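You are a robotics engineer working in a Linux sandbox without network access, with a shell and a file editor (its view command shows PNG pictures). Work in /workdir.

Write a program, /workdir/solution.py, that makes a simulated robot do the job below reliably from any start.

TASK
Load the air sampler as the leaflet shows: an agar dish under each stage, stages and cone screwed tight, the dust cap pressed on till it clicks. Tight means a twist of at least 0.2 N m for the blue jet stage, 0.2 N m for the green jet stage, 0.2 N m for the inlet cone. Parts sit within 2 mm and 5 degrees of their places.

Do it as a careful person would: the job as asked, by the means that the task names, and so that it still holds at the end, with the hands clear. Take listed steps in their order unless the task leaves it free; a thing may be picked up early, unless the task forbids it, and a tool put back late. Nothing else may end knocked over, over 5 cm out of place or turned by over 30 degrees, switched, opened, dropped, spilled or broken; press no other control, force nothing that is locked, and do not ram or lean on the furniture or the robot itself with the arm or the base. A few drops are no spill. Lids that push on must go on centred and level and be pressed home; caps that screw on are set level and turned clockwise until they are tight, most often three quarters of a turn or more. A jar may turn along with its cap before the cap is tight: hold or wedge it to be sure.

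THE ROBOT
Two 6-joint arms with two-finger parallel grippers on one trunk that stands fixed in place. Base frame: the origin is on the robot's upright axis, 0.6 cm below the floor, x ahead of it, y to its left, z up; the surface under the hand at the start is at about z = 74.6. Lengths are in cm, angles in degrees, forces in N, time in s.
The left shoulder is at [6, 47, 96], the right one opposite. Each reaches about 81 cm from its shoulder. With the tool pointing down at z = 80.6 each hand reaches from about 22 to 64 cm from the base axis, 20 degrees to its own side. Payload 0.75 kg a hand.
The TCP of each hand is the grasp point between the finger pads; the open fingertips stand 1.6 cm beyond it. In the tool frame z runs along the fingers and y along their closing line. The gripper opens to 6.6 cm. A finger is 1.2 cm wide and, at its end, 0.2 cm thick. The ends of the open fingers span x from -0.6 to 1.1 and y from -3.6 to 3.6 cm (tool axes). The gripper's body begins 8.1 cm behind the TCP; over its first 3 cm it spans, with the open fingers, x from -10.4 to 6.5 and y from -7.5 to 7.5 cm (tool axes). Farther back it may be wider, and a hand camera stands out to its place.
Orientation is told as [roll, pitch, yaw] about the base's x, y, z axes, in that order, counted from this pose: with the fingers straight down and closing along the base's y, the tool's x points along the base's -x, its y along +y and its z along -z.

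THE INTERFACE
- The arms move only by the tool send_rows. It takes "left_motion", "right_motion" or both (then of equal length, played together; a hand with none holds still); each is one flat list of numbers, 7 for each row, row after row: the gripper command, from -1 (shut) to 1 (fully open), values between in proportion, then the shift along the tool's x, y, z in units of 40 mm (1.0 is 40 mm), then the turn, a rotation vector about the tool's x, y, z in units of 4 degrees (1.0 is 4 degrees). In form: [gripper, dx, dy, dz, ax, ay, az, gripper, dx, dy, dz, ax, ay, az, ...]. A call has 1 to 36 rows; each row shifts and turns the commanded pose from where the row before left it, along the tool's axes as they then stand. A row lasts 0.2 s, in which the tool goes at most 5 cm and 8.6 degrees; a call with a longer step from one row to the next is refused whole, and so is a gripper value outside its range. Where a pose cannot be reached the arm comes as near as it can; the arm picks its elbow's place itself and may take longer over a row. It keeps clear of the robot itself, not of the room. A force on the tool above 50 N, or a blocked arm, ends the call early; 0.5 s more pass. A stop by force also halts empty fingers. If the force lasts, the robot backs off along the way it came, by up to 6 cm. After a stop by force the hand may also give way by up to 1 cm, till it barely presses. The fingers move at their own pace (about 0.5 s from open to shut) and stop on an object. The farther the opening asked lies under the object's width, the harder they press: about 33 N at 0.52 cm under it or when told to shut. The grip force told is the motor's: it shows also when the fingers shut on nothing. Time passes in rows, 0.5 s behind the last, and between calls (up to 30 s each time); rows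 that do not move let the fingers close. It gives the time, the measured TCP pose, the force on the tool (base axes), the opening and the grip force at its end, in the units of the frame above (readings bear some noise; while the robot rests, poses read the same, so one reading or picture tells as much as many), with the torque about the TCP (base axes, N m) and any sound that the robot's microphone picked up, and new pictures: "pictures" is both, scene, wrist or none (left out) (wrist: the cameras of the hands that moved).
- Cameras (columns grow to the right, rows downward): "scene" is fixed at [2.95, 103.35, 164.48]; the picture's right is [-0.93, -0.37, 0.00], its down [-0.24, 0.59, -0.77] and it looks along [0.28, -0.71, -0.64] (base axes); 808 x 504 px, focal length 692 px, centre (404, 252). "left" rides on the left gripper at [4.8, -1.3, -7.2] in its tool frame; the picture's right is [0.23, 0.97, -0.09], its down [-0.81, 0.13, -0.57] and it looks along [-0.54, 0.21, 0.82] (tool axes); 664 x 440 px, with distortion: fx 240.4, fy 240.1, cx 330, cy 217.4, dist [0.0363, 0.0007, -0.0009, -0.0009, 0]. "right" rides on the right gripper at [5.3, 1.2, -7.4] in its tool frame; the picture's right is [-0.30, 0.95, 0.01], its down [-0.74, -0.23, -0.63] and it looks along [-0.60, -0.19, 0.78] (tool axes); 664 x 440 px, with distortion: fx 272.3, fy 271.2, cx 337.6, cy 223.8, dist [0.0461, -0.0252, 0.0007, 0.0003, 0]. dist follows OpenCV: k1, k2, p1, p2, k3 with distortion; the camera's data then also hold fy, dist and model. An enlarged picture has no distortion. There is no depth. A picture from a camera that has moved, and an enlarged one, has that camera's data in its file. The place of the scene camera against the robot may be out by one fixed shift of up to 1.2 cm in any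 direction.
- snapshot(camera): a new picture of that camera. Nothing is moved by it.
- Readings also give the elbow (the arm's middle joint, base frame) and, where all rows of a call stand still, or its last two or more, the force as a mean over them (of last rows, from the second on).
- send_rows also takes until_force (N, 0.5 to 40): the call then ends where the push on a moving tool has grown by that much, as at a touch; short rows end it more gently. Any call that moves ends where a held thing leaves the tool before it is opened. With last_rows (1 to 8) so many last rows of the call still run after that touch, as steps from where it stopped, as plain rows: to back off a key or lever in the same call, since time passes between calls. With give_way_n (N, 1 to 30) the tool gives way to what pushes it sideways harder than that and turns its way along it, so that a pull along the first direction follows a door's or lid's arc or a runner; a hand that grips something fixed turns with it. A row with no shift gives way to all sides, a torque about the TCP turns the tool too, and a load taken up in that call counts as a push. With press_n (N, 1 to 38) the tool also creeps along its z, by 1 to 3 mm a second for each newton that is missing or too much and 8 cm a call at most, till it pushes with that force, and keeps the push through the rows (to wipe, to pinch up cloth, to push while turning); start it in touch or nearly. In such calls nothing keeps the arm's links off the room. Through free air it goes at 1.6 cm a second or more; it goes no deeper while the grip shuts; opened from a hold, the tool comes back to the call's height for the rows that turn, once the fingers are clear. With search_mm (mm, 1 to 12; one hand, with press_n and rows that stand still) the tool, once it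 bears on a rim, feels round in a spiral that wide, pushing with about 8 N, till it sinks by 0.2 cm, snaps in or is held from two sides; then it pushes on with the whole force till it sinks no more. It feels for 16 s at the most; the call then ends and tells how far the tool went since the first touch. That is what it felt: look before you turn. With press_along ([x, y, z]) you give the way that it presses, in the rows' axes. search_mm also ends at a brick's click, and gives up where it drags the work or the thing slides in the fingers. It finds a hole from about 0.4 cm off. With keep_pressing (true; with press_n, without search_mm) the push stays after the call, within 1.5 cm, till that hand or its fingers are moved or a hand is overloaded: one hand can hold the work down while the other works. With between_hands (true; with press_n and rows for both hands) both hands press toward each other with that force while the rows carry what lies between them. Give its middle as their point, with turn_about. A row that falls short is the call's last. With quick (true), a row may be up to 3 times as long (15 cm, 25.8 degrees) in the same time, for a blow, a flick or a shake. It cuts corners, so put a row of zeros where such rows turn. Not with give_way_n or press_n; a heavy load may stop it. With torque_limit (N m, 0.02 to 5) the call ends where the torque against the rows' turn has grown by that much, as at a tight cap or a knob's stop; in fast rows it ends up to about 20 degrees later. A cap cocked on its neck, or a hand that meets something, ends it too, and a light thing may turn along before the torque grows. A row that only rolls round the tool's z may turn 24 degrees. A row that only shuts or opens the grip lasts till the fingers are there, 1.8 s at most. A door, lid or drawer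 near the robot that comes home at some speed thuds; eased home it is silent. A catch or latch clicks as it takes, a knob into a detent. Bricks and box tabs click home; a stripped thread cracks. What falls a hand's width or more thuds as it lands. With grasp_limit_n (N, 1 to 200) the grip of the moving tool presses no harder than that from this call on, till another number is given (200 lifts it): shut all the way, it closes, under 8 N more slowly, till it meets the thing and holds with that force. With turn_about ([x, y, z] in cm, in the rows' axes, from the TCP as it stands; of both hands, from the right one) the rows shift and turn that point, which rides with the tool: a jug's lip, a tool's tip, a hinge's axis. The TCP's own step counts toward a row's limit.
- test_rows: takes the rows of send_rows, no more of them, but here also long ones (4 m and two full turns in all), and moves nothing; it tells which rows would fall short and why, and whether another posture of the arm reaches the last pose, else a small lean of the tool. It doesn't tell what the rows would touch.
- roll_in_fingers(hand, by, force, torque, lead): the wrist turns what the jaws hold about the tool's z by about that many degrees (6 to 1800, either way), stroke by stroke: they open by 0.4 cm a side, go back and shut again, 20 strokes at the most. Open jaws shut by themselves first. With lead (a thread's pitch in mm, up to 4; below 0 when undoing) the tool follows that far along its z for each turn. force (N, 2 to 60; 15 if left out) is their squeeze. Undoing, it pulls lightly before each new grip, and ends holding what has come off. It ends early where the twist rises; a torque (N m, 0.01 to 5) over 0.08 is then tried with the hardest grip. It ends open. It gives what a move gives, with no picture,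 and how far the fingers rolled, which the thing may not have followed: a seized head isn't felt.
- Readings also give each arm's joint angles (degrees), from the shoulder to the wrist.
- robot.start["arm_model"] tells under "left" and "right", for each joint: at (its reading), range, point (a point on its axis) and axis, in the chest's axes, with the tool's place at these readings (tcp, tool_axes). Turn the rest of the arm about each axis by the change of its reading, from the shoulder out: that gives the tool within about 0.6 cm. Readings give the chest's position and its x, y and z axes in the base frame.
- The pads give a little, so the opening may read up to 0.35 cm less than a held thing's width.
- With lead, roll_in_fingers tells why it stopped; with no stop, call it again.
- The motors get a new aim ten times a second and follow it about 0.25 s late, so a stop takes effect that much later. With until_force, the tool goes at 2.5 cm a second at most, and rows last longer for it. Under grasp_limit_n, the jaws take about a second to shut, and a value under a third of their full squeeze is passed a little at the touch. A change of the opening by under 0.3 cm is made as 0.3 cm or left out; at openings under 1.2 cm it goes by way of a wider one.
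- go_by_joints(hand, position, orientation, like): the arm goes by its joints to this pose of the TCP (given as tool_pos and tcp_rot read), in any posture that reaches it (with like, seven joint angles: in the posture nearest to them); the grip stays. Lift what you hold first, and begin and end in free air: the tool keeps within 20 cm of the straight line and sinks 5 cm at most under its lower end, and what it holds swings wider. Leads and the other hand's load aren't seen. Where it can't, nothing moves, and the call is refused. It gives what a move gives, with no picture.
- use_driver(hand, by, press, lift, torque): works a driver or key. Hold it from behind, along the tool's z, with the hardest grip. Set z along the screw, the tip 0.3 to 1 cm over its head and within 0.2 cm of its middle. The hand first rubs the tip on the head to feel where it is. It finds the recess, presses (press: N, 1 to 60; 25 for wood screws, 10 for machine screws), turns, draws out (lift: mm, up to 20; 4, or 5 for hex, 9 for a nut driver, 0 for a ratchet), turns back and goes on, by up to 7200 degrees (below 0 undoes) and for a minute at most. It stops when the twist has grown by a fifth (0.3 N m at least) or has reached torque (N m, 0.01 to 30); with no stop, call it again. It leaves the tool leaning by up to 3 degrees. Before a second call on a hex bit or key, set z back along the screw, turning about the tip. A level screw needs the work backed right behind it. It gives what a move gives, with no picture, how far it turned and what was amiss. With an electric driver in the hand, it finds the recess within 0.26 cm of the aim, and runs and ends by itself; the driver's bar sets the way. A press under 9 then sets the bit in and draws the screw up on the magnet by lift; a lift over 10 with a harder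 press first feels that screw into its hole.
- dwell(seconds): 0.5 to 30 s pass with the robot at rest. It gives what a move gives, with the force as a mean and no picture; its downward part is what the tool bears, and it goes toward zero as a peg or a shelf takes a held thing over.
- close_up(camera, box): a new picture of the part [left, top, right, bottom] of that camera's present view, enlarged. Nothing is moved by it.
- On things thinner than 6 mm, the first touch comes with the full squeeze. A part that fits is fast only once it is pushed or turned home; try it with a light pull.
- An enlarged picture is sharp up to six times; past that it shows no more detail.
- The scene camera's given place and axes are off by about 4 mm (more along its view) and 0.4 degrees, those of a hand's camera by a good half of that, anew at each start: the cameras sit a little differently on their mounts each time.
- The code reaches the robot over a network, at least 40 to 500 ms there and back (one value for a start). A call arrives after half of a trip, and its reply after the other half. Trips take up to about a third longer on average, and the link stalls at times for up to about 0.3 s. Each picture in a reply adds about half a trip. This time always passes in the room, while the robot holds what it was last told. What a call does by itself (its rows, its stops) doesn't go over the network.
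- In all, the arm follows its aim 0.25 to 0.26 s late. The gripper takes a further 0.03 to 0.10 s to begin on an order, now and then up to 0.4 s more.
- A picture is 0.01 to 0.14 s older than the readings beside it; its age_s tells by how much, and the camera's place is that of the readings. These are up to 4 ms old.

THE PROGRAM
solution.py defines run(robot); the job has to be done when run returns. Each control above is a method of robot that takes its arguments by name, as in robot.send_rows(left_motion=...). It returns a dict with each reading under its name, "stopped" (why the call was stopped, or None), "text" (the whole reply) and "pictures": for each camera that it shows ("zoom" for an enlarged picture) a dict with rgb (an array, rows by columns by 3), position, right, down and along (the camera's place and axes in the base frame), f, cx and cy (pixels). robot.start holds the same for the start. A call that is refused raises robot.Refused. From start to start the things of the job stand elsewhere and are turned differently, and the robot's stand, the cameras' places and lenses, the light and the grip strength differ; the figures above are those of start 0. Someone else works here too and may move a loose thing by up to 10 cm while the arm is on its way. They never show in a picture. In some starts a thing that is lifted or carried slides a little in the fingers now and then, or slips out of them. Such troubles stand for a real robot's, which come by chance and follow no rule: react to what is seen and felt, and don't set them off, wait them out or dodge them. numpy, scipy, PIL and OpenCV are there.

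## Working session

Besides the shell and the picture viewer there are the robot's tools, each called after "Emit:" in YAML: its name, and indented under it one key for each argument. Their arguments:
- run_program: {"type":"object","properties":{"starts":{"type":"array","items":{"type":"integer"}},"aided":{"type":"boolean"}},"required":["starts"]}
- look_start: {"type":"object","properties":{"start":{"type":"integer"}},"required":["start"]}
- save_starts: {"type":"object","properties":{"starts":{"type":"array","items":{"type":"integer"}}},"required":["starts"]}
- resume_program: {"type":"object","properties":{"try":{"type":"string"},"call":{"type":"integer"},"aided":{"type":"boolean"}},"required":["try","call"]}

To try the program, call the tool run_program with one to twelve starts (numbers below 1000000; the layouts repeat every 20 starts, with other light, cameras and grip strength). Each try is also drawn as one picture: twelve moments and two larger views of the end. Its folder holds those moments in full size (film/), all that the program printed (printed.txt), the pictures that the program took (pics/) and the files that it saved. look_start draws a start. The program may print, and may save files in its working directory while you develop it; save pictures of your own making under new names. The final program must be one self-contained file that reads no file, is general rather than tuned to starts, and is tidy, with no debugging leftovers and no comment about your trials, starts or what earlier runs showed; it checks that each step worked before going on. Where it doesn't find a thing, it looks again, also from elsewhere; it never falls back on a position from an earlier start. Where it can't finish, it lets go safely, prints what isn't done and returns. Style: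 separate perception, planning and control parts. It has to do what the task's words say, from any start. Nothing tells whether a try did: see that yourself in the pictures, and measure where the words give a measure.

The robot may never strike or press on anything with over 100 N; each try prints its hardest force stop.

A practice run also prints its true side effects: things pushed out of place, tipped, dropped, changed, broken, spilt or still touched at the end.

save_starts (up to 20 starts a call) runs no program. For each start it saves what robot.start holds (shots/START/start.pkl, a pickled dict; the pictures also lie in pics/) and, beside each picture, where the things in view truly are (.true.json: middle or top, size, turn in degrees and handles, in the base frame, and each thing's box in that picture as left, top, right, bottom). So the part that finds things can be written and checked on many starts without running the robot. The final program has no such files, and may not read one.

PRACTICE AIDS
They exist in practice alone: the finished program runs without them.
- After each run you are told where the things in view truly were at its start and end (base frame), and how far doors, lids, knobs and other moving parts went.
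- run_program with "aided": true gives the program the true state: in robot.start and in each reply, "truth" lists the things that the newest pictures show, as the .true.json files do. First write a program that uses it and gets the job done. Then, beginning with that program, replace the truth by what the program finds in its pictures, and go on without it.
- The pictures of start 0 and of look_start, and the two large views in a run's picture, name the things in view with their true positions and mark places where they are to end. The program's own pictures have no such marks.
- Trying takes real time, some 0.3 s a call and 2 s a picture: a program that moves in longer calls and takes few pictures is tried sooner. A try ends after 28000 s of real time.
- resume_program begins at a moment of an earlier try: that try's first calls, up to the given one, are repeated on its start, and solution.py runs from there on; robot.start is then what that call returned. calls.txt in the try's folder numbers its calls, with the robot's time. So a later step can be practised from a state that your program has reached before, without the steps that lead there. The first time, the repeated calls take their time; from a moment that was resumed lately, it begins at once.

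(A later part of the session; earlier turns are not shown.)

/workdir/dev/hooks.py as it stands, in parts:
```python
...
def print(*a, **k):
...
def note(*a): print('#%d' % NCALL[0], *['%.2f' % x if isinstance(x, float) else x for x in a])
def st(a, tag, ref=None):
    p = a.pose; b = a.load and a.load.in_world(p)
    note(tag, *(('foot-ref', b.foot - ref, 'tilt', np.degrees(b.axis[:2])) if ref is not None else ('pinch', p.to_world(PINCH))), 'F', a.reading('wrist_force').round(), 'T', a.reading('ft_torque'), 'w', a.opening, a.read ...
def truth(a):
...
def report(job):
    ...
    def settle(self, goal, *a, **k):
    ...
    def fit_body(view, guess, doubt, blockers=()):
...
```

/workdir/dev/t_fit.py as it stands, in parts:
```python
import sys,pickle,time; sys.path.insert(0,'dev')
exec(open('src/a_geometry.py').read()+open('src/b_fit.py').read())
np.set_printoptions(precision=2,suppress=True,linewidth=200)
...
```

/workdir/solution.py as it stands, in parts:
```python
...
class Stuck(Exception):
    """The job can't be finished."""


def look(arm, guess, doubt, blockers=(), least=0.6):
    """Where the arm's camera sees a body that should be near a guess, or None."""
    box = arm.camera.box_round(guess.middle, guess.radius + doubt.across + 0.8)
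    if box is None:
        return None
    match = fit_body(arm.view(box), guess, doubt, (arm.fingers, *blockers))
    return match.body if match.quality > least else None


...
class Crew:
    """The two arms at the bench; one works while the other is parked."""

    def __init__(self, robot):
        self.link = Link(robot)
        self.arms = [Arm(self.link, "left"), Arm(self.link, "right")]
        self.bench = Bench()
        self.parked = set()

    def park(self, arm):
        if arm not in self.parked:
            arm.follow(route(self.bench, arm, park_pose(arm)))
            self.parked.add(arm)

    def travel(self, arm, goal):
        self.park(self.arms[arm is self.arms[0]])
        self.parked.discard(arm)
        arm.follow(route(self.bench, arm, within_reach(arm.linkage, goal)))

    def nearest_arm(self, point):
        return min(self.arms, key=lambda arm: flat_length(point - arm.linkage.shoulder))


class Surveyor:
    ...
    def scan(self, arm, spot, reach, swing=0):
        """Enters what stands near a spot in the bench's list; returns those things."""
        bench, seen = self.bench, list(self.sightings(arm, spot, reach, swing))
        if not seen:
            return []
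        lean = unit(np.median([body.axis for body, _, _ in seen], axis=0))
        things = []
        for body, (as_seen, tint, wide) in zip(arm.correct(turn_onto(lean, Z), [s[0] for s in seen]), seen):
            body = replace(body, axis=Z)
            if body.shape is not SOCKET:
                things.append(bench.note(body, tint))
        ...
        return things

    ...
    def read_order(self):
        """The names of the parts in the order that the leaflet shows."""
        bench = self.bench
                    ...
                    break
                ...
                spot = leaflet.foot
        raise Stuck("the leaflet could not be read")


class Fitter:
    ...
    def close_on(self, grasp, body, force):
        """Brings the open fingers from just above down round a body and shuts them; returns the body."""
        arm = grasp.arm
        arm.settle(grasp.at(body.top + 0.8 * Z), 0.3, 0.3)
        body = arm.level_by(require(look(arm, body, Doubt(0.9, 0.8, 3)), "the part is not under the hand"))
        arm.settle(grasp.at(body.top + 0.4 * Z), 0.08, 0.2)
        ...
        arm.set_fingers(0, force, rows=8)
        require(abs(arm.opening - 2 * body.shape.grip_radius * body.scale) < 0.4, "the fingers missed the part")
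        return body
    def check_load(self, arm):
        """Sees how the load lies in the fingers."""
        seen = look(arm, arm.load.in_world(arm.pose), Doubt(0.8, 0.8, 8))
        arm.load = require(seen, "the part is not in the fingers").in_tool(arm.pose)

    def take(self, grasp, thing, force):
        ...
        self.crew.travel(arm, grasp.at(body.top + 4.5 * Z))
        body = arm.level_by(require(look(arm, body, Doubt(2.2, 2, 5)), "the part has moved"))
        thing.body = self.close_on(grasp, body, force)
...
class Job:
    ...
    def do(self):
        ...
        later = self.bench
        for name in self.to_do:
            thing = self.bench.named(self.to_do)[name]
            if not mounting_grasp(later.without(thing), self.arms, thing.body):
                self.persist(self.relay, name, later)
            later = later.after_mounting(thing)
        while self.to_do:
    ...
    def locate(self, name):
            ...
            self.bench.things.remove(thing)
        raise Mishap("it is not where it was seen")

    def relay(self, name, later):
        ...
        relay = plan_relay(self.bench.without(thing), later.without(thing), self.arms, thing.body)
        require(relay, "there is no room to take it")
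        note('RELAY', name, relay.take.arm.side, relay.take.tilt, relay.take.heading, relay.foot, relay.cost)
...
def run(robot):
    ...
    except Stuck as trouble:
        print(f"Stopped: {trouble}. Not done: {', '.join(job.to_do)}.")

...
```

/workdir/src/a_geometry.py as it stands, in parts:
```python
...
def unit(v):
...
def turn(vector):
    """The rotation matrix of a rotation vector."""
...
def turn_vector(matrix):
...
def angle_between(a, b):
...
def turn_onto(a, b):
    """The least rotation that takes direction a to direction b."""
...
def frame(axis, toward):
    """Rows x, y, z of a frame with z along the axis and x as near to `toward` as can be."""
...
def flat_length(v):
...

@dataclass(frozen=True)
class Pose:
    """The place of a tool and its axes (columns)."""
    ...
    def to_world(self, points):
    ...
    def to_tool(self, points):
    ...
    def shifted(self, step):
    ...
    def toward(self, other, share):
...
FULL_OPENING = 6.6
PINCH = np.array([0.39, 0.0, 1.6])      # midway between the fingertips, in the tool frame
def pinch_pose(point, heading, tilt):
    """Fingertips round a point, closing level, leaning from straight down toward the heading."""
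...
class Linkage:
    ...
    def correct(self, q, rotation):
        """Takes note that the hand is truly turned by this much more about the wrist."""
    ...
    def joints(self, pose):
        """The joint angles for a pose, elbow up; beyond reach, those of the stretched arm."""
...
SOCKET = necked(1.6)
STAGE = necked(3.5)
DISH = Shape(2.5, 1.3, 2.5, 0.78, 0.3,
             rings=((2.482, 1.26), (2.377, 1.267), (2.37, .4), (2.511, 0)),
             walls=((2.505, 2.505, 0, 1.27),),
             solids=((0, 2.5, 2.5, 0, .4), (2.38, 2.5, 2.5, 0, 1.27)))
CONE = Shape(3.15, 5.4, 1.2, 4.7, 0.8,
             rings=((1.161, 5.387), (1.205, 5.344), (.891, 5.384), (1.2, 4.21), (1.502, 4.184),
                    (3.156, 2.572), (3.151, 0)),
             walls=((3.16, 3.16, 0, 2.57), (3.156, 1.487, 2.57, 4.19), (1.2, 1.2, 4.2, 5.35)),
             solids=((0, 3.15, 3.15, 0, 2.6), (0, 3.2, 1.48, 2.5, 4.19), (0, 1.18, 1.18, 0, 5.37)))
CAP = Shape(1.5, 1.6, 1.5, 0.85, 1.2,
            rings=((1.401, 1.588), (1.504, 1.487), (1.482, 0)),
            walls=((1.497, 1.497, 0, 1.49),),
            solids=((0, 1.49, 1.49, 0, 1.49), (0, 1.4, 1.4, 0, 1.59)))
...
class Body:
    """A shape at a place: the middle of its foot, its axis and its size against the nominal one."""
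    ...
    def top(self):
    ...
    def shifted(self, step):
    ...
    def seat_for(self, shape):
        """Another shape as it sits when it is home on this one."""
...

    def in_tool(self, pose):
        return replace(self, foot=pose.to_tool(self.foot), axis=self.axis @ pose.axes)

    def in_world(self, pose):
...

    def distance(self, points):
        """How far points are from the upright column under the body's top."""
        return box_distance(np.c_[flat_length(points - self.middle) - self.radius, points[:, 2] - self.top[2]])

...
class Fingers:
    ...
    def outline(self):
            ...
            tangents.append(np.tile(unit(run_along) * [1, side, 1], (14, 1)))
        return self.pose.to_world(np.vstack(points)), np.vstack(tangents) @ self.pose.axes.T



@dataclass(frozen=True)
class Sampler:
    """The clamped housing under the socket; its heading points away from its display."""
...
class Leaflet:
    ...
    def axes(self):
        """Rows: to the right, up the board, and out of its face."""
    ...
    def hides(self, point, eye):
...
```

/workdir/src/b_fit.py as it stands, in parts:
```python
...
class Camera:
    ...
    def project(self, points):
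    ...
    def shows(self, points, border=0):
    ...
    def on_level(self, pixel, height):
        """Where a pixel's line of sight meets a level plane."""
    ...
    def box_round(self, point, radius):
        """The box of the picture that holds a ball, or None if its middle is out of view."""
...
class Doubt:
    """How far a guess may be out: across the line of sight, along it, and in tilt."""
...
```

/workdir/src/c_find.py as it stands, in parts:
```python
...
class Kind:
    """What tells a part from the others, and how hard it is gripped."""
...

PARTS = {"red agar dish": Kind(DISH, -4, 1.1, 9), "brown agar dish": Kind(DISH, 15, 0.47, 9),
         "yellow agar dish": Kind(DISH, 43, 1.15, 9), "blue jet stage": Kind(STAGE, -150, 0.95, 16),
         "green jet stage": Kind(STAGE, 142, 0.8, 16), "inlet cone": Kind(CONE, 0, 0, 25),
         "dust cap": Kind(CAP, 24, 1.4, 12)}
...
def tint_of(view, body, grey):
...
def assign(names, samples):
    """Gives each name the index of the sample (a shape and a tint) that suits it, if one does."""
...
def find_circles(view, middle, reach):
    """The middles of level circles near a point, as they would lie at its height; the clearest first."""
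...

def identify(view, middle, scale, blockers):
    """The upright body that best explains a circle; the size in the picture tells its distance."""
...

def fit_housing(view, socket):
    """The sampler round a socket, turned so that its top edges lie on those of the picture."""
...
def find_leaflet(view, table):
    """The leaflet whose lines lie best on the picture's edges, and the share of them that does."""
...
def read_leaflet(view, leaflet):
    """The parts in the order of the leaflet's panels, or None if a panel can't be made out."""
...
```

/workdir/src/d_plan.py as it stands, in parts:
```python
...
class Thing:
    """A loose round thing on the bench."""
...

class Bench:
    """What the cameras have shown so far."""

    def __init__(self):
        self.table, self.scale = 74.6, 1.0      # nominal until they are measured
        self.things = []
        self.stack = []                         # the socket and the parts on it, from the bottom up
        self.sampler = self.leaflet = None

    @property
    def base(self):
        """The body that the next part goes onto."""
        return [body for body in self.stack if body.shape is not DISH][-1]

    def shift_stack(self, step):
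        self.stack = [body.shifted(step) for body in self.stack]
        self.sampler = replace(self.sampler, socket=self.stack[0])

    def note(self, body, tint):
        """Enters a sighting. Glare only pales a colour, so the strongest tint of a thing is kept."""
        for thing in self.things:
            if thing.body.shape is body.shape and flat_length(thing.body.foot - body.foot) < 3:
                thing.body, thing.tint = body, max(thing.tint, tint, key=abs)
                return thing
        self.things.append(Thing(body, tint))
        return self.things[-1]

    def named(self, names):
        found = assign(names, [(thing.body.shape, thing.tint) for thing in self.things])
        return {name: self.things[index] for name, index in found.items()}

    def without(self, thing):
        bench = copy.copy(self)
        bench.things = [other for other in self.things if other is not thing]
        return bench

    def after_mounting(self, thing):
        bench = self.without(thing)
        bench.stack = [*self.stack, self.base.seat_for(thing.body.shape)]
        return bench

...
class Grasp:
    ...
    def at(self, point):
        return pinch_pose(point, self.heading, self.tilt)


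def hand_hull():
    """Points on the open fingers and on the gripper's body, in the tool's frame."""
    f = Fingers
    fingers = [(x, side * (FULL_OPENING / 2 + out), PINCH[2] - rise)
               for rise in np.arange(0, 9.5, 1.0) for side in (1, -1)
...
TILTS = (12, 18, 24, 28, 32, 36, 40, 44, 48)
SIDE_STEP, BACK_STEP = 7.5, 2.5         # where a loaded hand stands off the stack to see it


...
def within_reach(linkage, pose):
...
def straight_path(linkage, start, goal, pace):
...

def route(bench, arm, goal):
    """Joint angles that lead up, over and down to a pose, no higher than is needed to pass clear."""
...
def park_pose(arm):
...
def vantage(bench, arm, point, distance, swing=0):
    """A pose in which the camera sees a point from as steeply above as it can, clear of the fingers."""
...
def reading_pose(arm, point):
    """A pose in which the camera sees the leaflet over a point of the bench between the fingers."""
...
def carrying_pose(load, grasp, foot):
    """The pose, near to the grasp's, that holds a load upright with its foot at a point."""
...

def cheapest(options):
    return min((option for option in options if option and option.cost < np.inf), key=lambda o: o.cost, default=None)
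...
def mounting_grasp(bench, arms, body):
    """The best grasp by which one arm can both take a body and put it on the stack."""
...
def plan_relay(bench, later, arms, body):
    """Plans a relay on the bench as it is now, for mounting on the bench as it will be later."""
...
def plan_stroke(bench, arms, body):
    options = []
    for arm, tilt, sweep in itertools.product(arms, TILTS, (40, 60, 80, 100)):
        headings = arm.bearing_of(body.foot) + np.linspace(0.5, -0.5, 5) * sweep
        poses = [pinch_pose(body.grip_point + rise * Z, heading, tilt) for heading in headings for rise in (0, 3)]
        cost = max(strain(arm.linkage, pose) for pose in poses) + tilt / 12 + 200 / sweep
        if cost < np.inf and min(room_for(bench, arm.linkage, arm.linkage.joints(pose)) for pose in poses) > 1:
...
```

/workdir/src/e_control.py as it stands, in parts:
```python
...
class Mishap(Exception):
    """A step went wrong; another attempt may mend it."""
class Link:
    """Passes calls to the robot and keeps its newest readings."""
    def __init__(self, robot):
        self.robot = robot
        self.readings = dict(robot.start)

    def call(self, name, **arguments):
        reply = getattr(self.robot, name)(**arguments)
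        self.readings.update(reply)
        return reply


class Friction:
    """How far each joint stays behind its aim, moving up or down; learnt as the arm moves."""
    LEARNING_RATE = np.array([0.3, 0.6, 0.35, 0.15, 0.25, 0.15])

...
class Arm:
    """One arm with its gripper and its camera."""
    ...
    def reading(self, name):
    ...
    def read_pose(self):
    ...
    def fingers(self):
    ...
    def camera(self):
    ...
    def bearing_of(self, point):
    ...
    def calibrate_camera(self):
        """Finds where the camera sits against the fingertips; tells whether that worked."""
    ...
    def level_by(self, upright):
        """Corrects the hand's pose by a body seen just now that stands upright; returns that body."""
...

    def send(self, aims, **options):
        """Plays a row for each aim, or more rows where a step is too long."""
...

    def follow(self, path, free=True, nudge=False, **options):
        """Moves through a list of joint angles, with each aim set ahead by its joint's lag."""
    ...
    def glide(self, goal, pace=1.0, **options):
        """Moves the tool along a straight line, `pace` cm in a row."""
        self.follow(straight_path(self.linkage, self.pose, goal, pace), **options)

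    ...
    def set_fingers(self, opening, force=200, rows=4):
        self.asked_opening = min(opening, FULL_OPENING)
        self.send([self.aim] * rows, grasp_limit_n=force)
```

```bash
cd /workdir && cp -r src dev/src_v1 && python3 - <<'E'
def sub(f,a,b,cnt=1):
    s=open(f).read(); assert a in s,(f,a); open(f,'w').write(s.replace(a,b,cnt))
g='src/a_geometry.py'
sub(g,'''    def in_tool(self, pose):
        return replace(self, foot=pose''','''    def joined_with(self, bodies):
        """This body with the edges of all these bodies, which stand on its axis."""
        rises = [(body.shape, (body.foot - self.foot) @ self.axis / self.scale) for body in bodies]
        return replace(self, shape=replace(
            self.shape,
            rings=[(r, z + rise) for shape, rise in rises for r, z in shape.rings],
            walls=[(*r, z0 + rise, z1 + rise) for shape, rise in rises for *r, z0, z1 in shape.walls],
            solids=[(*r, z0 + rise, z1 + rise) for shape, rise in rises for *r, z0, z1 in shape.solids]))

    def in_tool(self, pose):
        return replace(self, foot=pose''')
sub(g,'''self.pose.axes.T



@dataclass''','''self.pose.axes.T


@dataclass''')
sub(g,'''    def distance(self, points):
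        local = (points - self.socket.foot) @ turn(self.heading * Z) / self.socket.scale
''','''    def to_local(self, points):
        return (points - self.socket.foot) @ turn(self.heading * Z) / self.socket.scale

    def contains(self, points):
        at, half = self.BLOCKS[0]
        return (np.abs(self.to_local(points) - at) < half).all(-1)

    def distance(self, points):
        local = self.to_local(points)
''')
c='src/c_find.py'
s=open(c).read(); i=s.index('def identify'); j=s.index('def fit_housing')
s=s[:i]+'''def identify(view, middle, scale, blockers, grey):
    """The upright body that best explains a circle, and its tint; its size in the picture tells its distance."""
    candidates = []
    for shape, circle_height in ((DISH, 1.0), (STAGE, 3.0), (CAP, 1.4), (CONE, 3.8), (SOCKET, 1.4)):
        rise = circle_height + Sampler.HEIGHT * (shape is SOCKET)
        circle = view.camera.on_level(view.camera.project(middle), middle[2] + rise)
        match = fit_body(view, Body(shape, circle - circle_height * Z, Z, scale), Doubt(1.8, 7, 4), blockers)
        tint = tint_of(view, match.body, grey)
        plausible = abs(tint) < 0.35 if shape is SOCKET else bool(assign(list(PARTS), [(shape, tint)]))
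        candidates.append((match.quality - 0.2 * (not plausible), match.body, tint))
    score, body, tint = max(candidates, key=lambda candidate: candidate[0])
    return (body, tint) if score > 0.66 else None


'''+s[j:]
s=s.replace('Kind(CONE, 0, 0, 25)','Kind(CONE, 0, 0, FULL_GRIP)').replace('''PARTS = {''','''FULL_GRIP = 200
PARTS = {''')
open(c,'w').write(s)
d='src/d_plan.py'
s=open(d).read(); i=s.index('class Bench'); j=s.index('@dataclass(frozen=True)\nclass Grasp')
s=s[:i]+'''class Bench:
    """What the cameras have shown so far."""

    def __init__(self):
        self.table, self.scale = 74.6, 1.0      # nominal until they are measured
        self.things = []
        self.stack = []                         # the socket and the parts that are home on it, from the bottom up
        self.newcomer = None                    # the part on top of them that is not yet known to be home
        self.sampler = self.leaflet = None

    @property
    def base(self):
        """The body that the next part goes onto."""
        return [body for body in self.stack if body.shape is not DISH][-1]

    @property
    def shortfall(self):
        """The step from the newcomer's seat to where it is."""
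        return self.newcomer.foot - self.base.seat_for(self.newcomer.shape).foot

    def shift_stack(self, step):
        self.stack = [body.shifted(step) for body in self.stack]
        self.newcomer = self.newcomer and self.newcomer.shifted(step)
        self.sampler = replace(self.sampler, socket=self.stack[0])

    def accept_newcomer(self):
        self.stack, self.newcomer = [*self.stack, self.base.seat_for(self.newcomer.shape)], None

    def enter(self, sightings):
        """Enters the things of one picture; of older entries, only the other parts are kept."""
        seen = []
        for body, tint in sightings:
            for thing in [thing for thing in self.things if flat_length(thing.body.foot - body.foot) < 4]:
                self.things.remove(thing)
                if thing.body.shape is body.shape and abs(np.angle(thing.tint * np.conj(tint))) < 0.2:
                    tint = max(thing.tint, tint, key=abs)       # glare only pales a colour
            seen.append(Thing(body, tint))
        self.things += seen
        parts = self.named(list(PARTS)).values()
        self.things = [thing for thing in self.things if thing in seen or thing in parts]
        return seen

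    def named(self, names):
        found = assign(names, [(thing.body.shape, thing.tint) for thing in self.things])
        return {name: self.things[index] for name, index in found.items()}

    def without(self, thing):
        bench = copy.copy(self)
        bench.things = [other for other in self.things if other is not thing]
        return bench

    def after_mounting(self, thing):
        bench = self.without(thing)
        bench.stack = [*self.stack, self.base.seat_for(thing.body.shape)]
        return bench

    def distance(self, points):
        """How far each point is from everything but the bench top."""
        obstacles = [thing.body for thing in self.things] + self.stack + [self.newcomer, self.sampler, self.leaflet]
        return np.min([np.full(len(points), 99.0)] + [o.distance(points) for o in obstacles if o], axis=0)


'''+s[j:]
s=s.replace('''        return pinch_pose(point, self.heading, self.tilt)
''','''        return pinch_pose(point, self.heading, self.tilt)

    def drawn_back(self, pose, points):
        """A pose of this hand, drawn back as far as is needed to have some points well in its camera's view."""
        poses = [pose.shifted(-back * turn(self.heading * Z) @ X) for back in np.arange(0, 9, 0.5)]
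        return next((p for p in poses if self.arm.mounted_camera.in_world(p).shows(points, 60).all()), poses[-1])
''')
s=s.replace('''SIDE_STEP, BACK_STEP = 7.5, 2.5         # where a loaded hand stands off the stack to see it
''','''SIDE_STEP, BACK_STEP = 7.5, 2.5         # where a hand stands off the stack to see it past its load
''')
s=s.replace('''def route(bench''','''def arc_path(linkage, start, centre, first, last):
    """Joint angles that carry a pose round an upright axis, from one clockwise angle to another."""
    angles = np.linspace(first, last, 2 + int(abs(last - first) / 7))[1:]
    return [linkage.joints(start.turned(turn(-angle * Z), centre)) for angle in angles]


def route(bench''')
s=s.replace('''def cheapest(''','''def flanks(arm, pose, point):
    """The poses to which the waist alone takes a hand, a side step to either side of a point."""
    swing = np.degrees(SIDE_STEP / flat_length(point - arm.linkage.shoulder))
    return [pose.turned(turn(side * swing * Z), arm.linkage.shoulder) for side in (1, -1)]


def cheapest(''')
s=s.replace("itertools.product(arms, TILTS, (40, 60, 80, 100))","itertools.product(arms, (0, 6, *TILTS), (60, 90, 120, 150, 200))").replace("np.linspace(0.5, -0.5, 5) * sweep","np.linspace(0.5, -0.5, 7) * sweep")
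s=s.replace("for heading in headings for rise in (0, 3)]","for heading in headings for rise in (0, 2)]").replace("+ tilt / 12 + 200 / sweep","+ tilt / 6 + 300 / sweep")
open(d,'w').write(s)
e='src/e_control.py'
sub(e,'''        self.readings = dict(robot.start)

    def call(self, name, **arguments):
        reply = getattr(self.robot, name)(**arguments)
        self.readings.update(reply)
''','''        self.readings = dict(robot.start)
        self.clicks = 0

    def call(self, name, **arguments):
        try:
            reply = getattr(self.robot, name)(**arguments)
        except self.robot.Refused as refusal:
            raise Mishap(f"the robot refused a call: {refusal}") from refusal
        self.readings.update(reply)
        self.clicks += "click" in reply["text"]
''')
s=open(e).read(); i=s.index('    def send('); j=s.index('    def follow(')
s=s[:i]+'''    def triangulate(self, looks):
        """Corrects the hand's pose by two looks at an upright body, between which only the waist has turned.

        Each look is the joint angles and the body in the tool's frame. Returns the body at its assumed
        size, and the body at the size and distance that the parallax gives.
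        """
        for _ in range(4):
            poses = [self.linkage.pose(q) for q, _ in looks]
            first, second = (body.in_world(pose) for (_, body), pose in zip(looks, poses))
            eyes = np.array([pose.to_world(self.mounted_camera.eye) for pose in poses])
            travelled = eyes[1] - eyes[0]
            apparent = travelled + first.top - second.top
            self.correct(frame(unit(travelled), Z).T @ frame(unit(apparent), first.axis + second.axis), [])
        body = replace(first, axis=Z, foot=(first.top + second.top) / 2 - first.shape.height * first.scale * Z)
        ratio, eye = np.linalg.norm(travelled) / np.linalg.norm(apparent), eyes.mean(0)
        return body, replace(body, foot=eye + ratio * (body.foot - eye), scale=ratio * body.scale)

    def send(self, aims, **options):
        """Plays a row for each aim, or more rows where a step is too long."""
        steps = []
        for start, aim in zip([self.aim, *aims], aims):
            count = 1 + int(max(np.linalg.norm(aim.pos - start.pos) / 4.8,
                                np.linalg.norm(turn_vector(start.axes.T @ aim.axes)) / 8.2))
            steps += [start.toward(aim, (k + 1) / count) for k in range(count)]
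        while steps:
            batch, steps = steps[:self.ROWS_PER_CALL], steps[self.ROWS_PER_CALL:]
            rows = [[2 * self.asked_opening / FULL_OPENING - 1, *(start.to_tool(step.pos) / self.ROW_SHIFT),
                     *(turn_vector(start.axes.T @ step.axes) / self.ROW_TURN)]
                    for start, step in zip([self.aim, *batch], batch)]
            reply = self.link.call("send_rows", **{f"{self.side}_motion": np.ravel(rows).tolist()}, **options)
            self.aim = self.read_pose if reply["stopped"] else batch[-1]
            if reply["stopped"]:
                raise Mishap(reply["stopped"])

'''+s[j:]
s+='''
    def roll(self, angle):
        """Rolls the wrist alone; returns the torque against a clockwise turn, free of the other joints' friction."""
        self.send([Pose(self.aim.pos, self.aim.axes @ turn(angle * Z))])
        return -self.reading("ft_torque") @ self.read_pose.axes[:, 2]


'''
s=s.replace("grasp_limit_n=force)\n\n\n\n","grasp_limit_n=force)\n\n").replace("grasp_limit_n=force)\n\n\n","grasp_limit_n=force)\n\n")
open(e,'w').write(s)
E
tail -c 400 src/b_fit.py | cat -A | tail -3; tail -15 src/e_control.py
cat > src/f_job.py <<'E'
# ======================================================================================
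# The job
# ======================================================================================

class Stuck(Exception):
    """The job can't be finished."""


def require(value, complaint):
    if not value:
        raise Mishap(complaint)
    return value


def look(arm, guess, doubt, blockers=(), least=0.6):
    """Where the arm's camera sees a body that should be near a guess, or None."""
    box = arm.camera.box_round(guess.middle, guess.radius + doubt.across + 0.8)
    if box is None:
        return None
    match = fit_body(arm.view(box), guess, doubt, (arm.fingers, *blockers))
    return match.body if match.quality > least else None


class Crew:
    """The two arms at the bench; one works while the other is parked."""

    def __init__(self, robot):
        self.link = Link(robot)
        self.arms = [Arm(self.link, "left"), Arm(self.link, "right")]
        self.bench = Bench()
        self.parked = set()

    def park(self, arm):
        if arm not in self.parked:
            arm.follow(route(self.bench, arm, park_pose(arm)))
            self.parked.add(arm)

    def travel(self, arm, goal):
        self.park(self.arms[arm is self.arms[0]])
        self.parked.discard(arm)
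        arm.follow(route(self.bench, arm, within_reach(arm.linkage, goal)))

    def nearest_arm(self, point):
        return min(self.arms, key=lambda arm: flat_length(point[:2] - arm.linkage.shoulder[:2]))

    def look_from_both_sides(self, arm, pose, body):
        """Sees a fixed upright body from either side of a pose, and triangulates it."""
        looks = []
        for flank, doubt in zip(flanks(arm, pose, body.foot), (Doubt(2.8, 2.5, 5), Doubt(1.8, 1, 2))):
            self.travel(arm, flank)
            blockers = [arm.load.in_world(arm.pose)] if arm.load else []
            body = arm.level_by(require(look(arm, body, doubt, blockers, 0.45), "the sampler is not in sight"))
            looks.append((arm.joints, body.in_tool(arm.pose)))
        return arm.triangulate(looks)


class Surveyor:
    """Finds the sampler, the leaflet and the parts with the hands' cameras."""
    SPOTS = np.array([(42, 14), (56, 26), (42, -14), (56, -26), (58, -4), (58, 4), (28, 8), (40, 42), (68, 30),
                      (28, -8), (40, -42), (68, -30), (24, -32), (24, 32)])
    SWINGS = (0, 35, -35)

    def __init__(self, crew):
        self.crew, self.bench = crew, crew.bench

    def look_down(self, arm, spot, swing):
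        """The wide view from over a spot of the bench, or None if the hand can't get there."""
        pose = vantage(self.bench, arm, np.r_[spot[:2], self.bench.table], 36, swing)
        if pose is None:
            return None
        self.crew.travel(arm, pose)
        return arm.view()

    def sightings(self, arm, wide, spot, reach):
        """Takes a closer look at each circle near a spot; yields the bodies with their tints."""
        bench, eye = self.bench, arm.camera.eye
        grey = np.median(wide.rgb[:len(wide.rgb) // 3], axis=(0, 1))
        blockers, known = [b for b in (arm.fingers, bench.sampler) if b], list(bench.stack)
        for middle in find_circles(wide, np.r_[spot[:2], bench.table], reach):
            box, sight = arm.camera.box_round(middle, 6.5), np.linspace(middle, eye, 80)
            explained = any(body.distance(sight).min() < 0 for body in known)
            if box and not explained and not (bench.leaflet and bench.leaflet.hides(middle, eye)):
                found = identify(arm.view(box), middle, bench.scale, blockers, grey)
                if found:
                    known.append(found[0])
                    yield found

    def find_sampler(self):
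        """Finds the sampler, and measures on its socket the size of the parts and the height of the bench."""
        bench = self.bench
        for swing, spot in itertools.product(self.SWINGS, sorted(self.SPOTS, key=lambda s: flat_length(s - (46, 0)))):
            arm = self.crew.nearest_arm(spot)
            wide = self.look_down(arm, spot, swing)
            socket = wide and next((b for b, _ in self.sightings(arm, wide, spot, 20) if b.shape is SOCKET), None)
            if socket:
                heading = fit_housing(wide, socket).heading
                socket = arm.level_by(socket)
                pose = require(vantage(bench, arm, socket.top, 22), "the sampler is out of reach")
                _, socket = self.crew.look_from_both_sides(arm, pose, socket)
                require(abs(socket.scale - 1) < 0.15, "the two looks at the sampler disagree")
                bench.sampler, bench.stack = Sampler(socket, heading), [socket]
                bench.scale, bench.table = socket.scale, socket.at(-Sampler.HEIGHT)[2]
                return
        raise Stuck("the sampler was not found")

    def read_order(self):
        """The names of the parts in the order that the leaflet shows."""
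        bench = self.bench
        behind = np.r_[bench.sampler.socket.foot[:2], bench.table] + 22 * X
        for step in (0, 9, -9, 18, -18, 4, -4):
            spot = behind + step * Y
            for _ in range(2):
                arm = self.crew.nearest_arm(spot)
                self.crew.travel(arm, reading_pose(arm, spot))
                view = arm.view(arm.camera.box_round(spot + [7, 0, 12], 22))
                leaflet, quality = find_leaflet(view, bench.table)
                if quality < 0.5:
                    break
                order = read_leaflet(view, leaflet)
                if order:
                    bench.leaflet = leaflet
                    return order
                spot = leaflet.foot
        raise Stuck("the leaflet could not be read")

    def scan(self, spot, reach, swing=0):
        """Enters what stands near a spot in the bench's list; returns those things."""
        arm = self.crew.nearest_arm(spot)
        wide = self.look_down(arm, spot, swing)
        seen = [s for s in self.sightings(arm, wide, spot, reach) if s[0].shape is not SOCKET] if wide else []
        if not seen:
            return []
        bodies, tints = zip(*seen)
        bodies = arm.correct(turn_onto(np.median([body.axis for body in bodies], axis=0), Z), bodies)
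        return self.bench.enter([(replace(body, axis=Z), tint) for body, tint in zip(bodies, tints)])

    def search(self, names, first_spots=()):
        """Looks from one place after another until all these parts are known."""
        for swing, spot in itertools.product(self.SWINGS, (*first_spots, *self.SPOTS)):
            if len(self.bench.named(names)) == len(names):
                return
            self.scan(spot, 24, swing)
        raise Stuck(f"not found: {', '.join(name for name in names if name not in self.bench.named(names))}")

    def locate(self, name, names):
        """Looks afresh at one of these parts and at what stands round it."""
        spots = []
        for swing in 2 * self.SWINGS:
            self.search(names, spots)
            stale = self.bench.named(names)[name]
            spots = [stale.body.foot]
            seen = self.scan(spots[0], 15, swing)
            self.bench.things = self.bench.without(stale).things
            thing = self.bench.named(names).get(name)
            if thing in seen and len(self.bench.named(names)) == len(names):
                return thing
        raise Mishap("it is not where it was seen")


class Carrier:
    """Takes single parts and puts them on the stack or on the bench."""

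    def __init__(self, crew):
        self.crew, self.bench = crew, crew.bench
        self.grasp = self.thing = None      # how and from where the latest part was taken

    def close_on(self, grasp, body, force):
        """Brings the open fingers from just above down round a body and shuts them; returns the body."""
        arm = grasp.arm
        arm.settle(grasp.at(body.top + 0.8 * Z), 0.3, 0.3)
        body = require(look(arm, body, Doubt(0.9, 0.8, 3), [self.bench.sampler]), "the part is not under the hand")
        arm.settle(grasp.at(body.top + 0.4 * Z), 0.08, 0.2)
        arm.glide(grasp.at(body.grip_point), 0.3, nudge=True)
        arm.settle(grasp.at(body.grip_point), 0.12, 0.1, tries=4)
        arm.set_fingers(0, force, rows=8)
        require(abs(arm.opening - 2 * body.shape.grip_radius * body.scale) < 0.45, "the fingers missed the part")
        return body

    def check_load(self, arm):
        """Sees how the load lies in the fingers."""
        guess = arm.load.in_world(arm.pose)
        seen = look(arm, guess, Doubt(0.8, 0.8, 8)) or look(arm, guess, Doubt(1.5, 1.5, 25), least=0.5)
        arm.load = require(arm.opening > 1 and seen, "the part is not in the fingers").in_tool(arm.pose)

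    def lift(self, grasp, body, force):
        arm = grasp.arm
        arm.load = self.close_on(grasp, body, force).in_tool(arm.pose)
        self.bench.things, self.bench.newcomer = self.bench.without(self.thing).things, None
        arm.glide(arm.pose.shifted(2.5 * Z), 0.6)
        self.check_load(arm)

    def take(self, grasp, thing, force):
        arm, body = grasp.arm, thing.body
        self.grasp, self.thing = grasp, thing
        self.crew.travel(arm, grasp.drawn_back(grasp.at(body.top + 4.5 * Z), body.middle))
        thing.body = arm.level_by(require(look(arm, body, Doubt(2.4, 2, 5), [self.bench.sampler]), "the part has moved"))
        self.lift(grasp, thing.body, force)

    def let_go(self, arm):
        arm.set_fingers(FULL_OPENING)
        arm.load = None
        arm.glide(within_reach(arm.linkage, arm.pose.shifted(2 * Z)), 0.6)

    def leave_on_bench(self, foot):
        """Enters the latest part where it should now be looked for."""
        self.thing.body = replace(self.thing.body, foot=np.r_[foot[:2], self.bench.table])
        self.bench.things.append(self.thing)

    def release(self, arm):
        """Opens the hand, and enters its load where it was last."""
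        bench, load = self.bench, arm.load.in_world(arm.pose)
        if flat_length(load.foot - bench.base.foot) < 4:
            bench.newcomer = bench.base.seat_for(load.shape)
        else:
            self.leave_on_bench(load.foot)
        self.let_go(arm)

    def set_down(self, grasp, foot):
        """Lowers the load until the bench bears it."""
        arm = grasp.arm
        self.crew.travel(arm, carrying_pose(arm.load, grasp, foot + 2.5 * Z))
        for height in np.arange(1.2, -2.5, -0.4):
            arm.glide(carrying_pose(arm.load, grasp, foot + height * Z), 0.3, free=height > 1, nudge=True)
            st(arm, 'down', foot + height * Z)  #D
            if arm.load.in_world(arm.pose).foot[2] > foot[2] + height + 0.45:
                break
        self.release(arm)

    def stack_grasp(self):
        return replace(self.grasp, heading=self.grasp.arm.bearing_of(self.bench.base.foot))

    def sight_stack(self):
        """Looks past the load at the top of the stack, and enters where it is."""
        grasp, arm, bench = self.stack_grasp(), self.grasp.arm, self.bench
        ahead, side, _ = turn(grasp.heading * Z).T
        pose = carrying_pose(arm.load, grasp, bench.stack[-1].top - BACK_STEP * ahead + 2.3 * Z)
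        pose = grasp.drawn_back(pose, bench.base.middle + SIDE_STEP * np.array([side, -side]))
        seen, measured = self.crew.look_from_both_sides(arm, pose, bench.base.joined_with(bench.stack[-4:]))
        note('sight', seen.foot - bench.base.foot, 100 * measured.scale)  #D
        require(abs(measured.scale / seen.scale - 1) < 0.04, "the two looks at the sampler disagree")
        bench.shift_stack(seen.foot - bench.base.foot)

    def put_on_stack(self):
        """Lowers the load onto its seat and lets go."""
        self.sight_stack()
        grasp, arm, bench = self.stack_grasp(), self.grasp.arm, self.bench
        seat, rim = bench.base.seat_for(arm.load.shape), bench.base.top
        arm.glide(carrying_pose(arm.load, grasp, bench.stack[-1].top + 2 * Z), 1.2)
        self.check_load(arm)
        if bench.stack[-1].shape is DISH:
            arm.settle(carrying_pose(arm.load, grasp, bench.stack[-1].top + 0.4 * Z), 0.12, 0.25)
        arm.settle(carrying_pose(arm.load, grasp, rim + 0.3 * Z), 0.05, 0.15)
        st(arm, 'above', rim)  #D
        for foot in (rim - 0.1 * Z, seat.foot - 0.1 * Z):
            arm.glide(carrying_pose(arm.load, grasp, foot), 0.2, free=False, nudge=True)
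        st(arm, 'lower', seat.foot)  #D
        self.release(arm)

    def sits_true(self):
        """Looks at the newcomer; tells whether it is level, centred and down on its seat or thread."""
        arm, bench = self.grasp.arm, self.bench
        seat = bench.base.seat_for(bench.newcomer.shape)
        for height, doubt in ((1.5, Doubt(0.6, 0.8, 5)), (4, Doubt(2.4, 1.5, 15))):
            grasp = self.stack_grasp()
            arm.settle(grasp.drawn_back(grasp.at(seat.top + height * Z), seat.middle), 1, 1)
            body = look(arm, seat, doubt)
            if body and body.foot[2] > seat.foot[2] - 1.2:
                bench.newcomer = body
                note('inspect', bench.shortfall, np.degrees(body.axis[:2])); truth(arm)  #D
                return flat_length(bench.shortfall) < 0.25 and bench.shortfall[2] < 0.55 and angle_between(body.axis, Z) < 2
        bench.newcomer = None
        self.leave_on_bench(seat.foot)
        raise Mishap("it is not on the sampler")

    def free_hands(self):
        """Puts back what is still held, and lifts the open hands."""
        for arm in set(self.crew.arms) - self.crew.parked:
            if not arm.load:
                self.let_go(arm)
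            elif arm.opening < 1:
                self.release(arm)
            else:
                self.set_down(self.grasp, self.thing.body.foot)


class Fastener:
    """Screws the newcomer tight or presses it home."""
    TWIST = 0.28        # N m: what is asked, and a margin for the wrist's own friction
    PUSH = 40           # N

    def __init__(self, crew, carrier):
        self.crew, self.bench, self.carrier = crew, crew.bench, carrier

    def come_over(self, grasp):
        """Brings an open hand over the newcomer, and enters where it sees the stack."""
        arm, body = grasp.arm, replace(self.bench.newcomer, axis=Z)
        self.crew.travel(arm, grasp.drawn_back(grasp.at(body.top + 2.5 * Z), body.middle))
        seen = arm.level_by(require(look(arm, body, Doubt(2.4, 2, 5)), "the sampler is not in sight"))
        self.bench.shift_stack(seen.foot - body.foot)
        self.bench.newcomer = seen

    def feel_twist(self, arm):
        """Rolls on in small steps while the part resists; returns the greatest twist that lasted."""
        twists = [arm.roll(2), arm.roll(2)]
        while len(twists) < 9 and max(twists[-2:]) > 0.1 and min(twists[-2:]) < self.TWIST:
            twists.append(arm.roll(3))
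        print('#   twists', np.array(twists))  #D
        return np.minimum(twists[1:], twists[:-1]).max()

    def screw_tight(self, force):
        bench = self.bench
        stroke = require(plan_stroke(bench, self.crew.arms, bench.newcomer), "no hand can turn it")
        grasp, arm, body = stroke.grasp, stroke.grasp.arm, bench.newcomer
        note('stroke', arm.side, grasp.tilt, stroke.sweep)  #D
        self.come_over(grasp)
        for turned in np.arange(0, 700, stroke.sweep):
            body = bench.newcomer = self.carrier.close_on(grasp, bench.newcomer, force)
            note('turned', turned, bench.shortfall); truth(arm)  #D
            start = arm.pose.shifted(-0.1 * Z)
            angles = np.linspace(0, stroke.sweep, 2 + int(stroke.sweep / 95))
            for first, last in zip(angles, angles[1:]):
                arm.follow(arc_path(arm.linkage, start, body.foot, first, last), free=False)
                print('#   end %.2f' % (-arm.reading("ft_torque") @ arm.read_pose.axes[:, 2]), end='')  #D
                self.feel_twist(arm)
            arm.set_fingers(FULL_OPENING)
            above = grasp.at(body.top + 0.8 * Z)
            arm.follow([*straight_path(arm.linkage, arm.pose, above.turned(turn(-stroke.sweep * Z), body.foot), 0.5),
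                        *arc_path(arm.linkage, above, body.foot, stroke.sweep, 0)])
        truth(arm)  #D

    def press_home(self):
        bench, link = self.bench, self.crew.link
        stroke = require(plan_stroke(bench, self.crew.arms, bench.newcomer), "no hand can press it")
        grasp, arm = replace(stroke.grasp, heading=stroke.grasp.heading - stroke.sweep / 2), stroke.grasp.arm
        note('press', arm.side, grasp.tilt)  #D
        self.come_over(grasp)
        arm.set_fingers(1.3, rows=5)
        touch = grasp.at(bench.newcomer.top)
        arm.settle(touch.shifted(0.5 * Z), 0.1, 0.2)
        for depth in np.arange(0, 2.6, 0.25):
            arm.glide(touch.shifted(-depth * Z), 3, free=False)
            note('  depth', depth, arm.pose.to_world(PINCH) - touch.to_world(PINCH), arm.reading("wrist_force"))  #D
            if link.clicks or arm.reading("wrist_force")[2] > self.PUSH:
                break
        arm.glide(touch.shifted(1.5 * Z), 0.6, free=False)
        arm.set_fingers(FULL_OPENING)
        bench.newcomer = require(look(arm, bench.newcomer, Doubt(0.6, 0.8, 5)), "the cap is not on the cone")
        note('pressed', bench.shortfall, link.clicks); truth(arm)  #D


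class Job:
    ATTEMPTS = 6

    def __init__(self, robot):
        self.crew = Crew(robot)
        self.bench, self.arms = self.crew.bench, self.crew.arms
        self.surveyor, self.carrier = Surveyor(self.crew), Carrier(self.crew)
        self.fastener = Fastener(self.crew, self.carrier)
        self.to_do = list(PARTS)

    def do(self):
        for arm in self.arms:
            calibrated = arm.calibrate_camera()
            self.crew.park(arm)
            if not calibrated:
                note('calib failed', arm.side)  #D
                arm.calibrate_camera()
        self.persist("sampler", self.surveyor.find_sampler)
        note('gauge', self.bench.scale * 100, self.bench.table)  #D
        self.to_do = self.persist("leaflet", self.surveyor.read_order)
        self.persist("parts", self.surveyor.search, self.to_do)
        report(self)  #D
        later = self.bench
        for name, thing in self.bench.named(self.to_do).items():
            if not mounting_grasp(later.without(thing), self.arms, thing.body):
                self.persist(name, self.relay, name, later)
            later = later.after_mounting(thing)
        while self.to_do:
            name = self.to_do[0]
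            NAME[0] = name  #D
            self.persist(name, self.place, name)
            if PARTS[name].shape is CAP:
                self.persist(name, self.fastener.press_home)
            elif PARTS[name].shape is not DISH:
                self.persist(name, self.fastener.screw_tight, PARTS[name].grip_force)
            self.bench.accept_newcomer()
            self.to_do.pop(0)

    def persist(self, subject, step, *details):
        """Tries a step until it works, with free hands for each new attempt."""
        for attempt in range(self.ATTEMPTS):
            try:
                if attempt:
                    self.carrier.free_hands()
                return step(*details)
            except Mishap as mishap:
                print(f"{subject}: {mishap}")
        raise Stuck(f"trouble with the {subject}")

    def relay(self, name, later):
        """Moves a part to where a hand can take it for mounting."""
        thing = self.surveyor.locate(name, self.to_do)
        relay = require(plan_relay(self.bench.without(thing), later, self.arms, thing.body), "there is no room to take it")
        note('RELAY', name, relay.take.arm.side, relay.take.tilt, relay.take.heading, relay.foot, relay.cost)  #D
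        self.carrier.take(relay.take, thing, PARTS[name].grip_force)
        self.carrier.set_down(relay.put, relay.foot)

    def fetch(self, name):
        thing = self.surveyor.locate(name, self.to_do)
        grasp = mounting_grasp(self.bench.without(thing), self.arms, thing.body)
        if not grasp:
            self.relay(name, self.bench.without(thing))
            raise Mishap("it had to be moved first")
        note('MOUNT', name, grasp.arm.side, grasp.tilt, grasp.heading, grasp.cost)  #D
        self.carrier.take(grasp, thing, PARTS[name].grip_force)

    def place(self, name):
        """Gets a part to sit true on top of the stack."""
        carrier = self.carrier
        if not self.bench.newcomer:
            self.fetch(name)
            carrier.put_on_stack()
        if not carrier.sits_true():
            print('RESEAT')  #D
            carrier.lift(carrier.stack_grasp(), self.bench.newcomer, PARTS[name].grip_force)
            carrier.put_on_stack()
            require(carrier.sits_true(), "it does not sit true")

    def clear_hands(self):
        self.carrier.free_hands()
        for arm in self.arms:
            self.crew.park(arm)


def run(robot):
    job = Job(robot)
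    try:
        job.do()
    except (Stuck, Mishap) as trouble:
        print(f"Stopped: {trouble}.")
    try:
        job.persist("hands", job.clear_hands)
    except Stuck:
        print("The hands could not be cleared.")
    print(f"Not done: {', '.join(job.to_do)}." if job.to_do else "The sampler is loaded.")
E
cat > dev/mk.sh <<'E'
#!/bin/sh
cd /workdir
if [ $# -eq 0 ]; then cat src/[a-z]_*.py | grep -v '#D$' > solution.py; else cat src/[a-z]_*.py "$@" > solution.py; fi
python3 -c "
import ast;ast.parse(open('solution.py').read())"
E
dev/mk.sh dev/hooks.py
```

```text
    return fit.x, np.mean(view.gap_to_edge(view.camera.project(points + fit.x), normals) < 3)$
$
$
            askew = np.linalg.norm(turn_vector(goal.axes @ pose.axes.T))
            if max(flat_length(miss) / sideways, abs(miss[2]) / upward, askew) < 1 + attempt / tries:
                return
            self.glide(goal, 0.6, nudge=True)

    def set_fingers(self, opening, force=200, rows=4):
        self.asked_opening = min(opening, FULL_OPENING)
        self.send([self.aim] * rows, grasp_limit_n=force)

    def roll(self, angle):
        """Rolls the wrist alone; returns the torque against a clockwise turn, free of the other joints' friction."""
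        self.send([Pose(self.aim.pos, self.aim.axes @ turn(angle * Z))])
        return -self.reading("ft_torque") @ self.read_pose.axes[:, 2]
```

```bash
cd /workdir && cat > dev/ed.py <<'E'
import glob
def sub(f,a,b,cnt=1):
    f=glob.glob(f'/workdir/src/{f}_*.py')[0] if len(f)==1 else f
    s=open(f).read(); assert a in s,(f,a); open(f,'w').write(s.replace(a,b,cnt))
def between(f,a,b,new):
    f=glob.glob(f'/workdir/src/{f}_*.py')[0] if len(f)==1 else f
    s=open(f).read(); i=s.index(a); j=s.index(b,i+1) if b else len(s); open(f,'w').write(s[:i]+new+s[j:])
E
python3 - <<'E'
exec(open('/workdir/dev/ed.py').read())
between('d','    def after_mounting','    def distance','''    def when_due(self, name, names):
        """The bench as it will be when one part of this sequence is due, without that part."""
        bench = self
        for other, thing in self.named(names).items():
            bench = bench.without(thing)
            if other == name:
                break
            bench.stack = [*bench.stack, bench.base.seat_for(thing.body.shape)]
        return bench

    def could_be_loose(self, body):
        """Whether a body is a part that stands on the bench or on the housing, and not on the stack."""
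        return body.shape is not SOCKET and -3 < body.foot[2] - self.table < 9 and flat_length(body.foot - self.base.foot) > 4

''')
sub('f','''        seen = [s for s in self.sightings(arm, wide, spot, reach) if s[0].shape is not SOCKET] if wide else []
''','''        seen = list(self.sightings(arm, wide, spot, reach)) if wide else []
''')
sub('f','''        return self.bench.enter([(replace(body, axis=Z), tint) for body, tint in zip(bodies, tints)])
''','''        return self.bench.enter([(replace(body, axis=Z), tint) for body, tint in zip(bodies, tints)
                                 if self.bench.could_be_loose(body)])
''')
sub('f','if thing in seen and len(self.bench.named(names)) == len(names):','if thing in seen:')
between('f','        later = self.bench\n','        while self.to_do','''        for name in self.to_do:
            thing = self.bench.named(self.to_do).get(name)
            if thing and not mounting_grasp(self.bench.when_due(name, self.to_do), self.arms, thing.body):
                self.persist(name, self.relay, name)
''')
sub('f','def relay(self, name, later):','def relay(self, name):')
sub('f','''        relay = require(plan_relay(''','''        later = self.bench.when_due(name, self.to_do)
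        relay = require(plan_relay(''')
sub('f','self.relay(name, self.bench.without(thing))','self.relay(name)')
sub('e','straight_path(self.linkage, self.pose, goal, pace)','straight_path(self.linkage, self.pose, within_reach(self.linkage, goal), pace)')
sub('f','arm.glide(within_reach(arm.linkage, arm.pose.shifted(2 * Z)), 0.6)','arm.glide(arm.pose.shifted(2 * Z), 0.6)')
E
cat > dev/t_plan.py <<'E'
exec(open('/workdir/dev/ld.py').read())
SC=[.957,1.065,1.018,1.078,.947,1.018,1.078,1.0,.965,1.043,1.065,.992,1.007,.939,1.03,1.065,1.026,.957,1.0,1.053]
print([n for n in truth(0)])
E
python3 dev/t_plan.py; dev/mk.sh dev/hooks.py
```

```text
['yellow agar dish', 'red agar dish', 'brown agar dish', 'blue jet stage', 'green jet stage', 'inlet cone', 'orange dust cap', 'leaflet']
```

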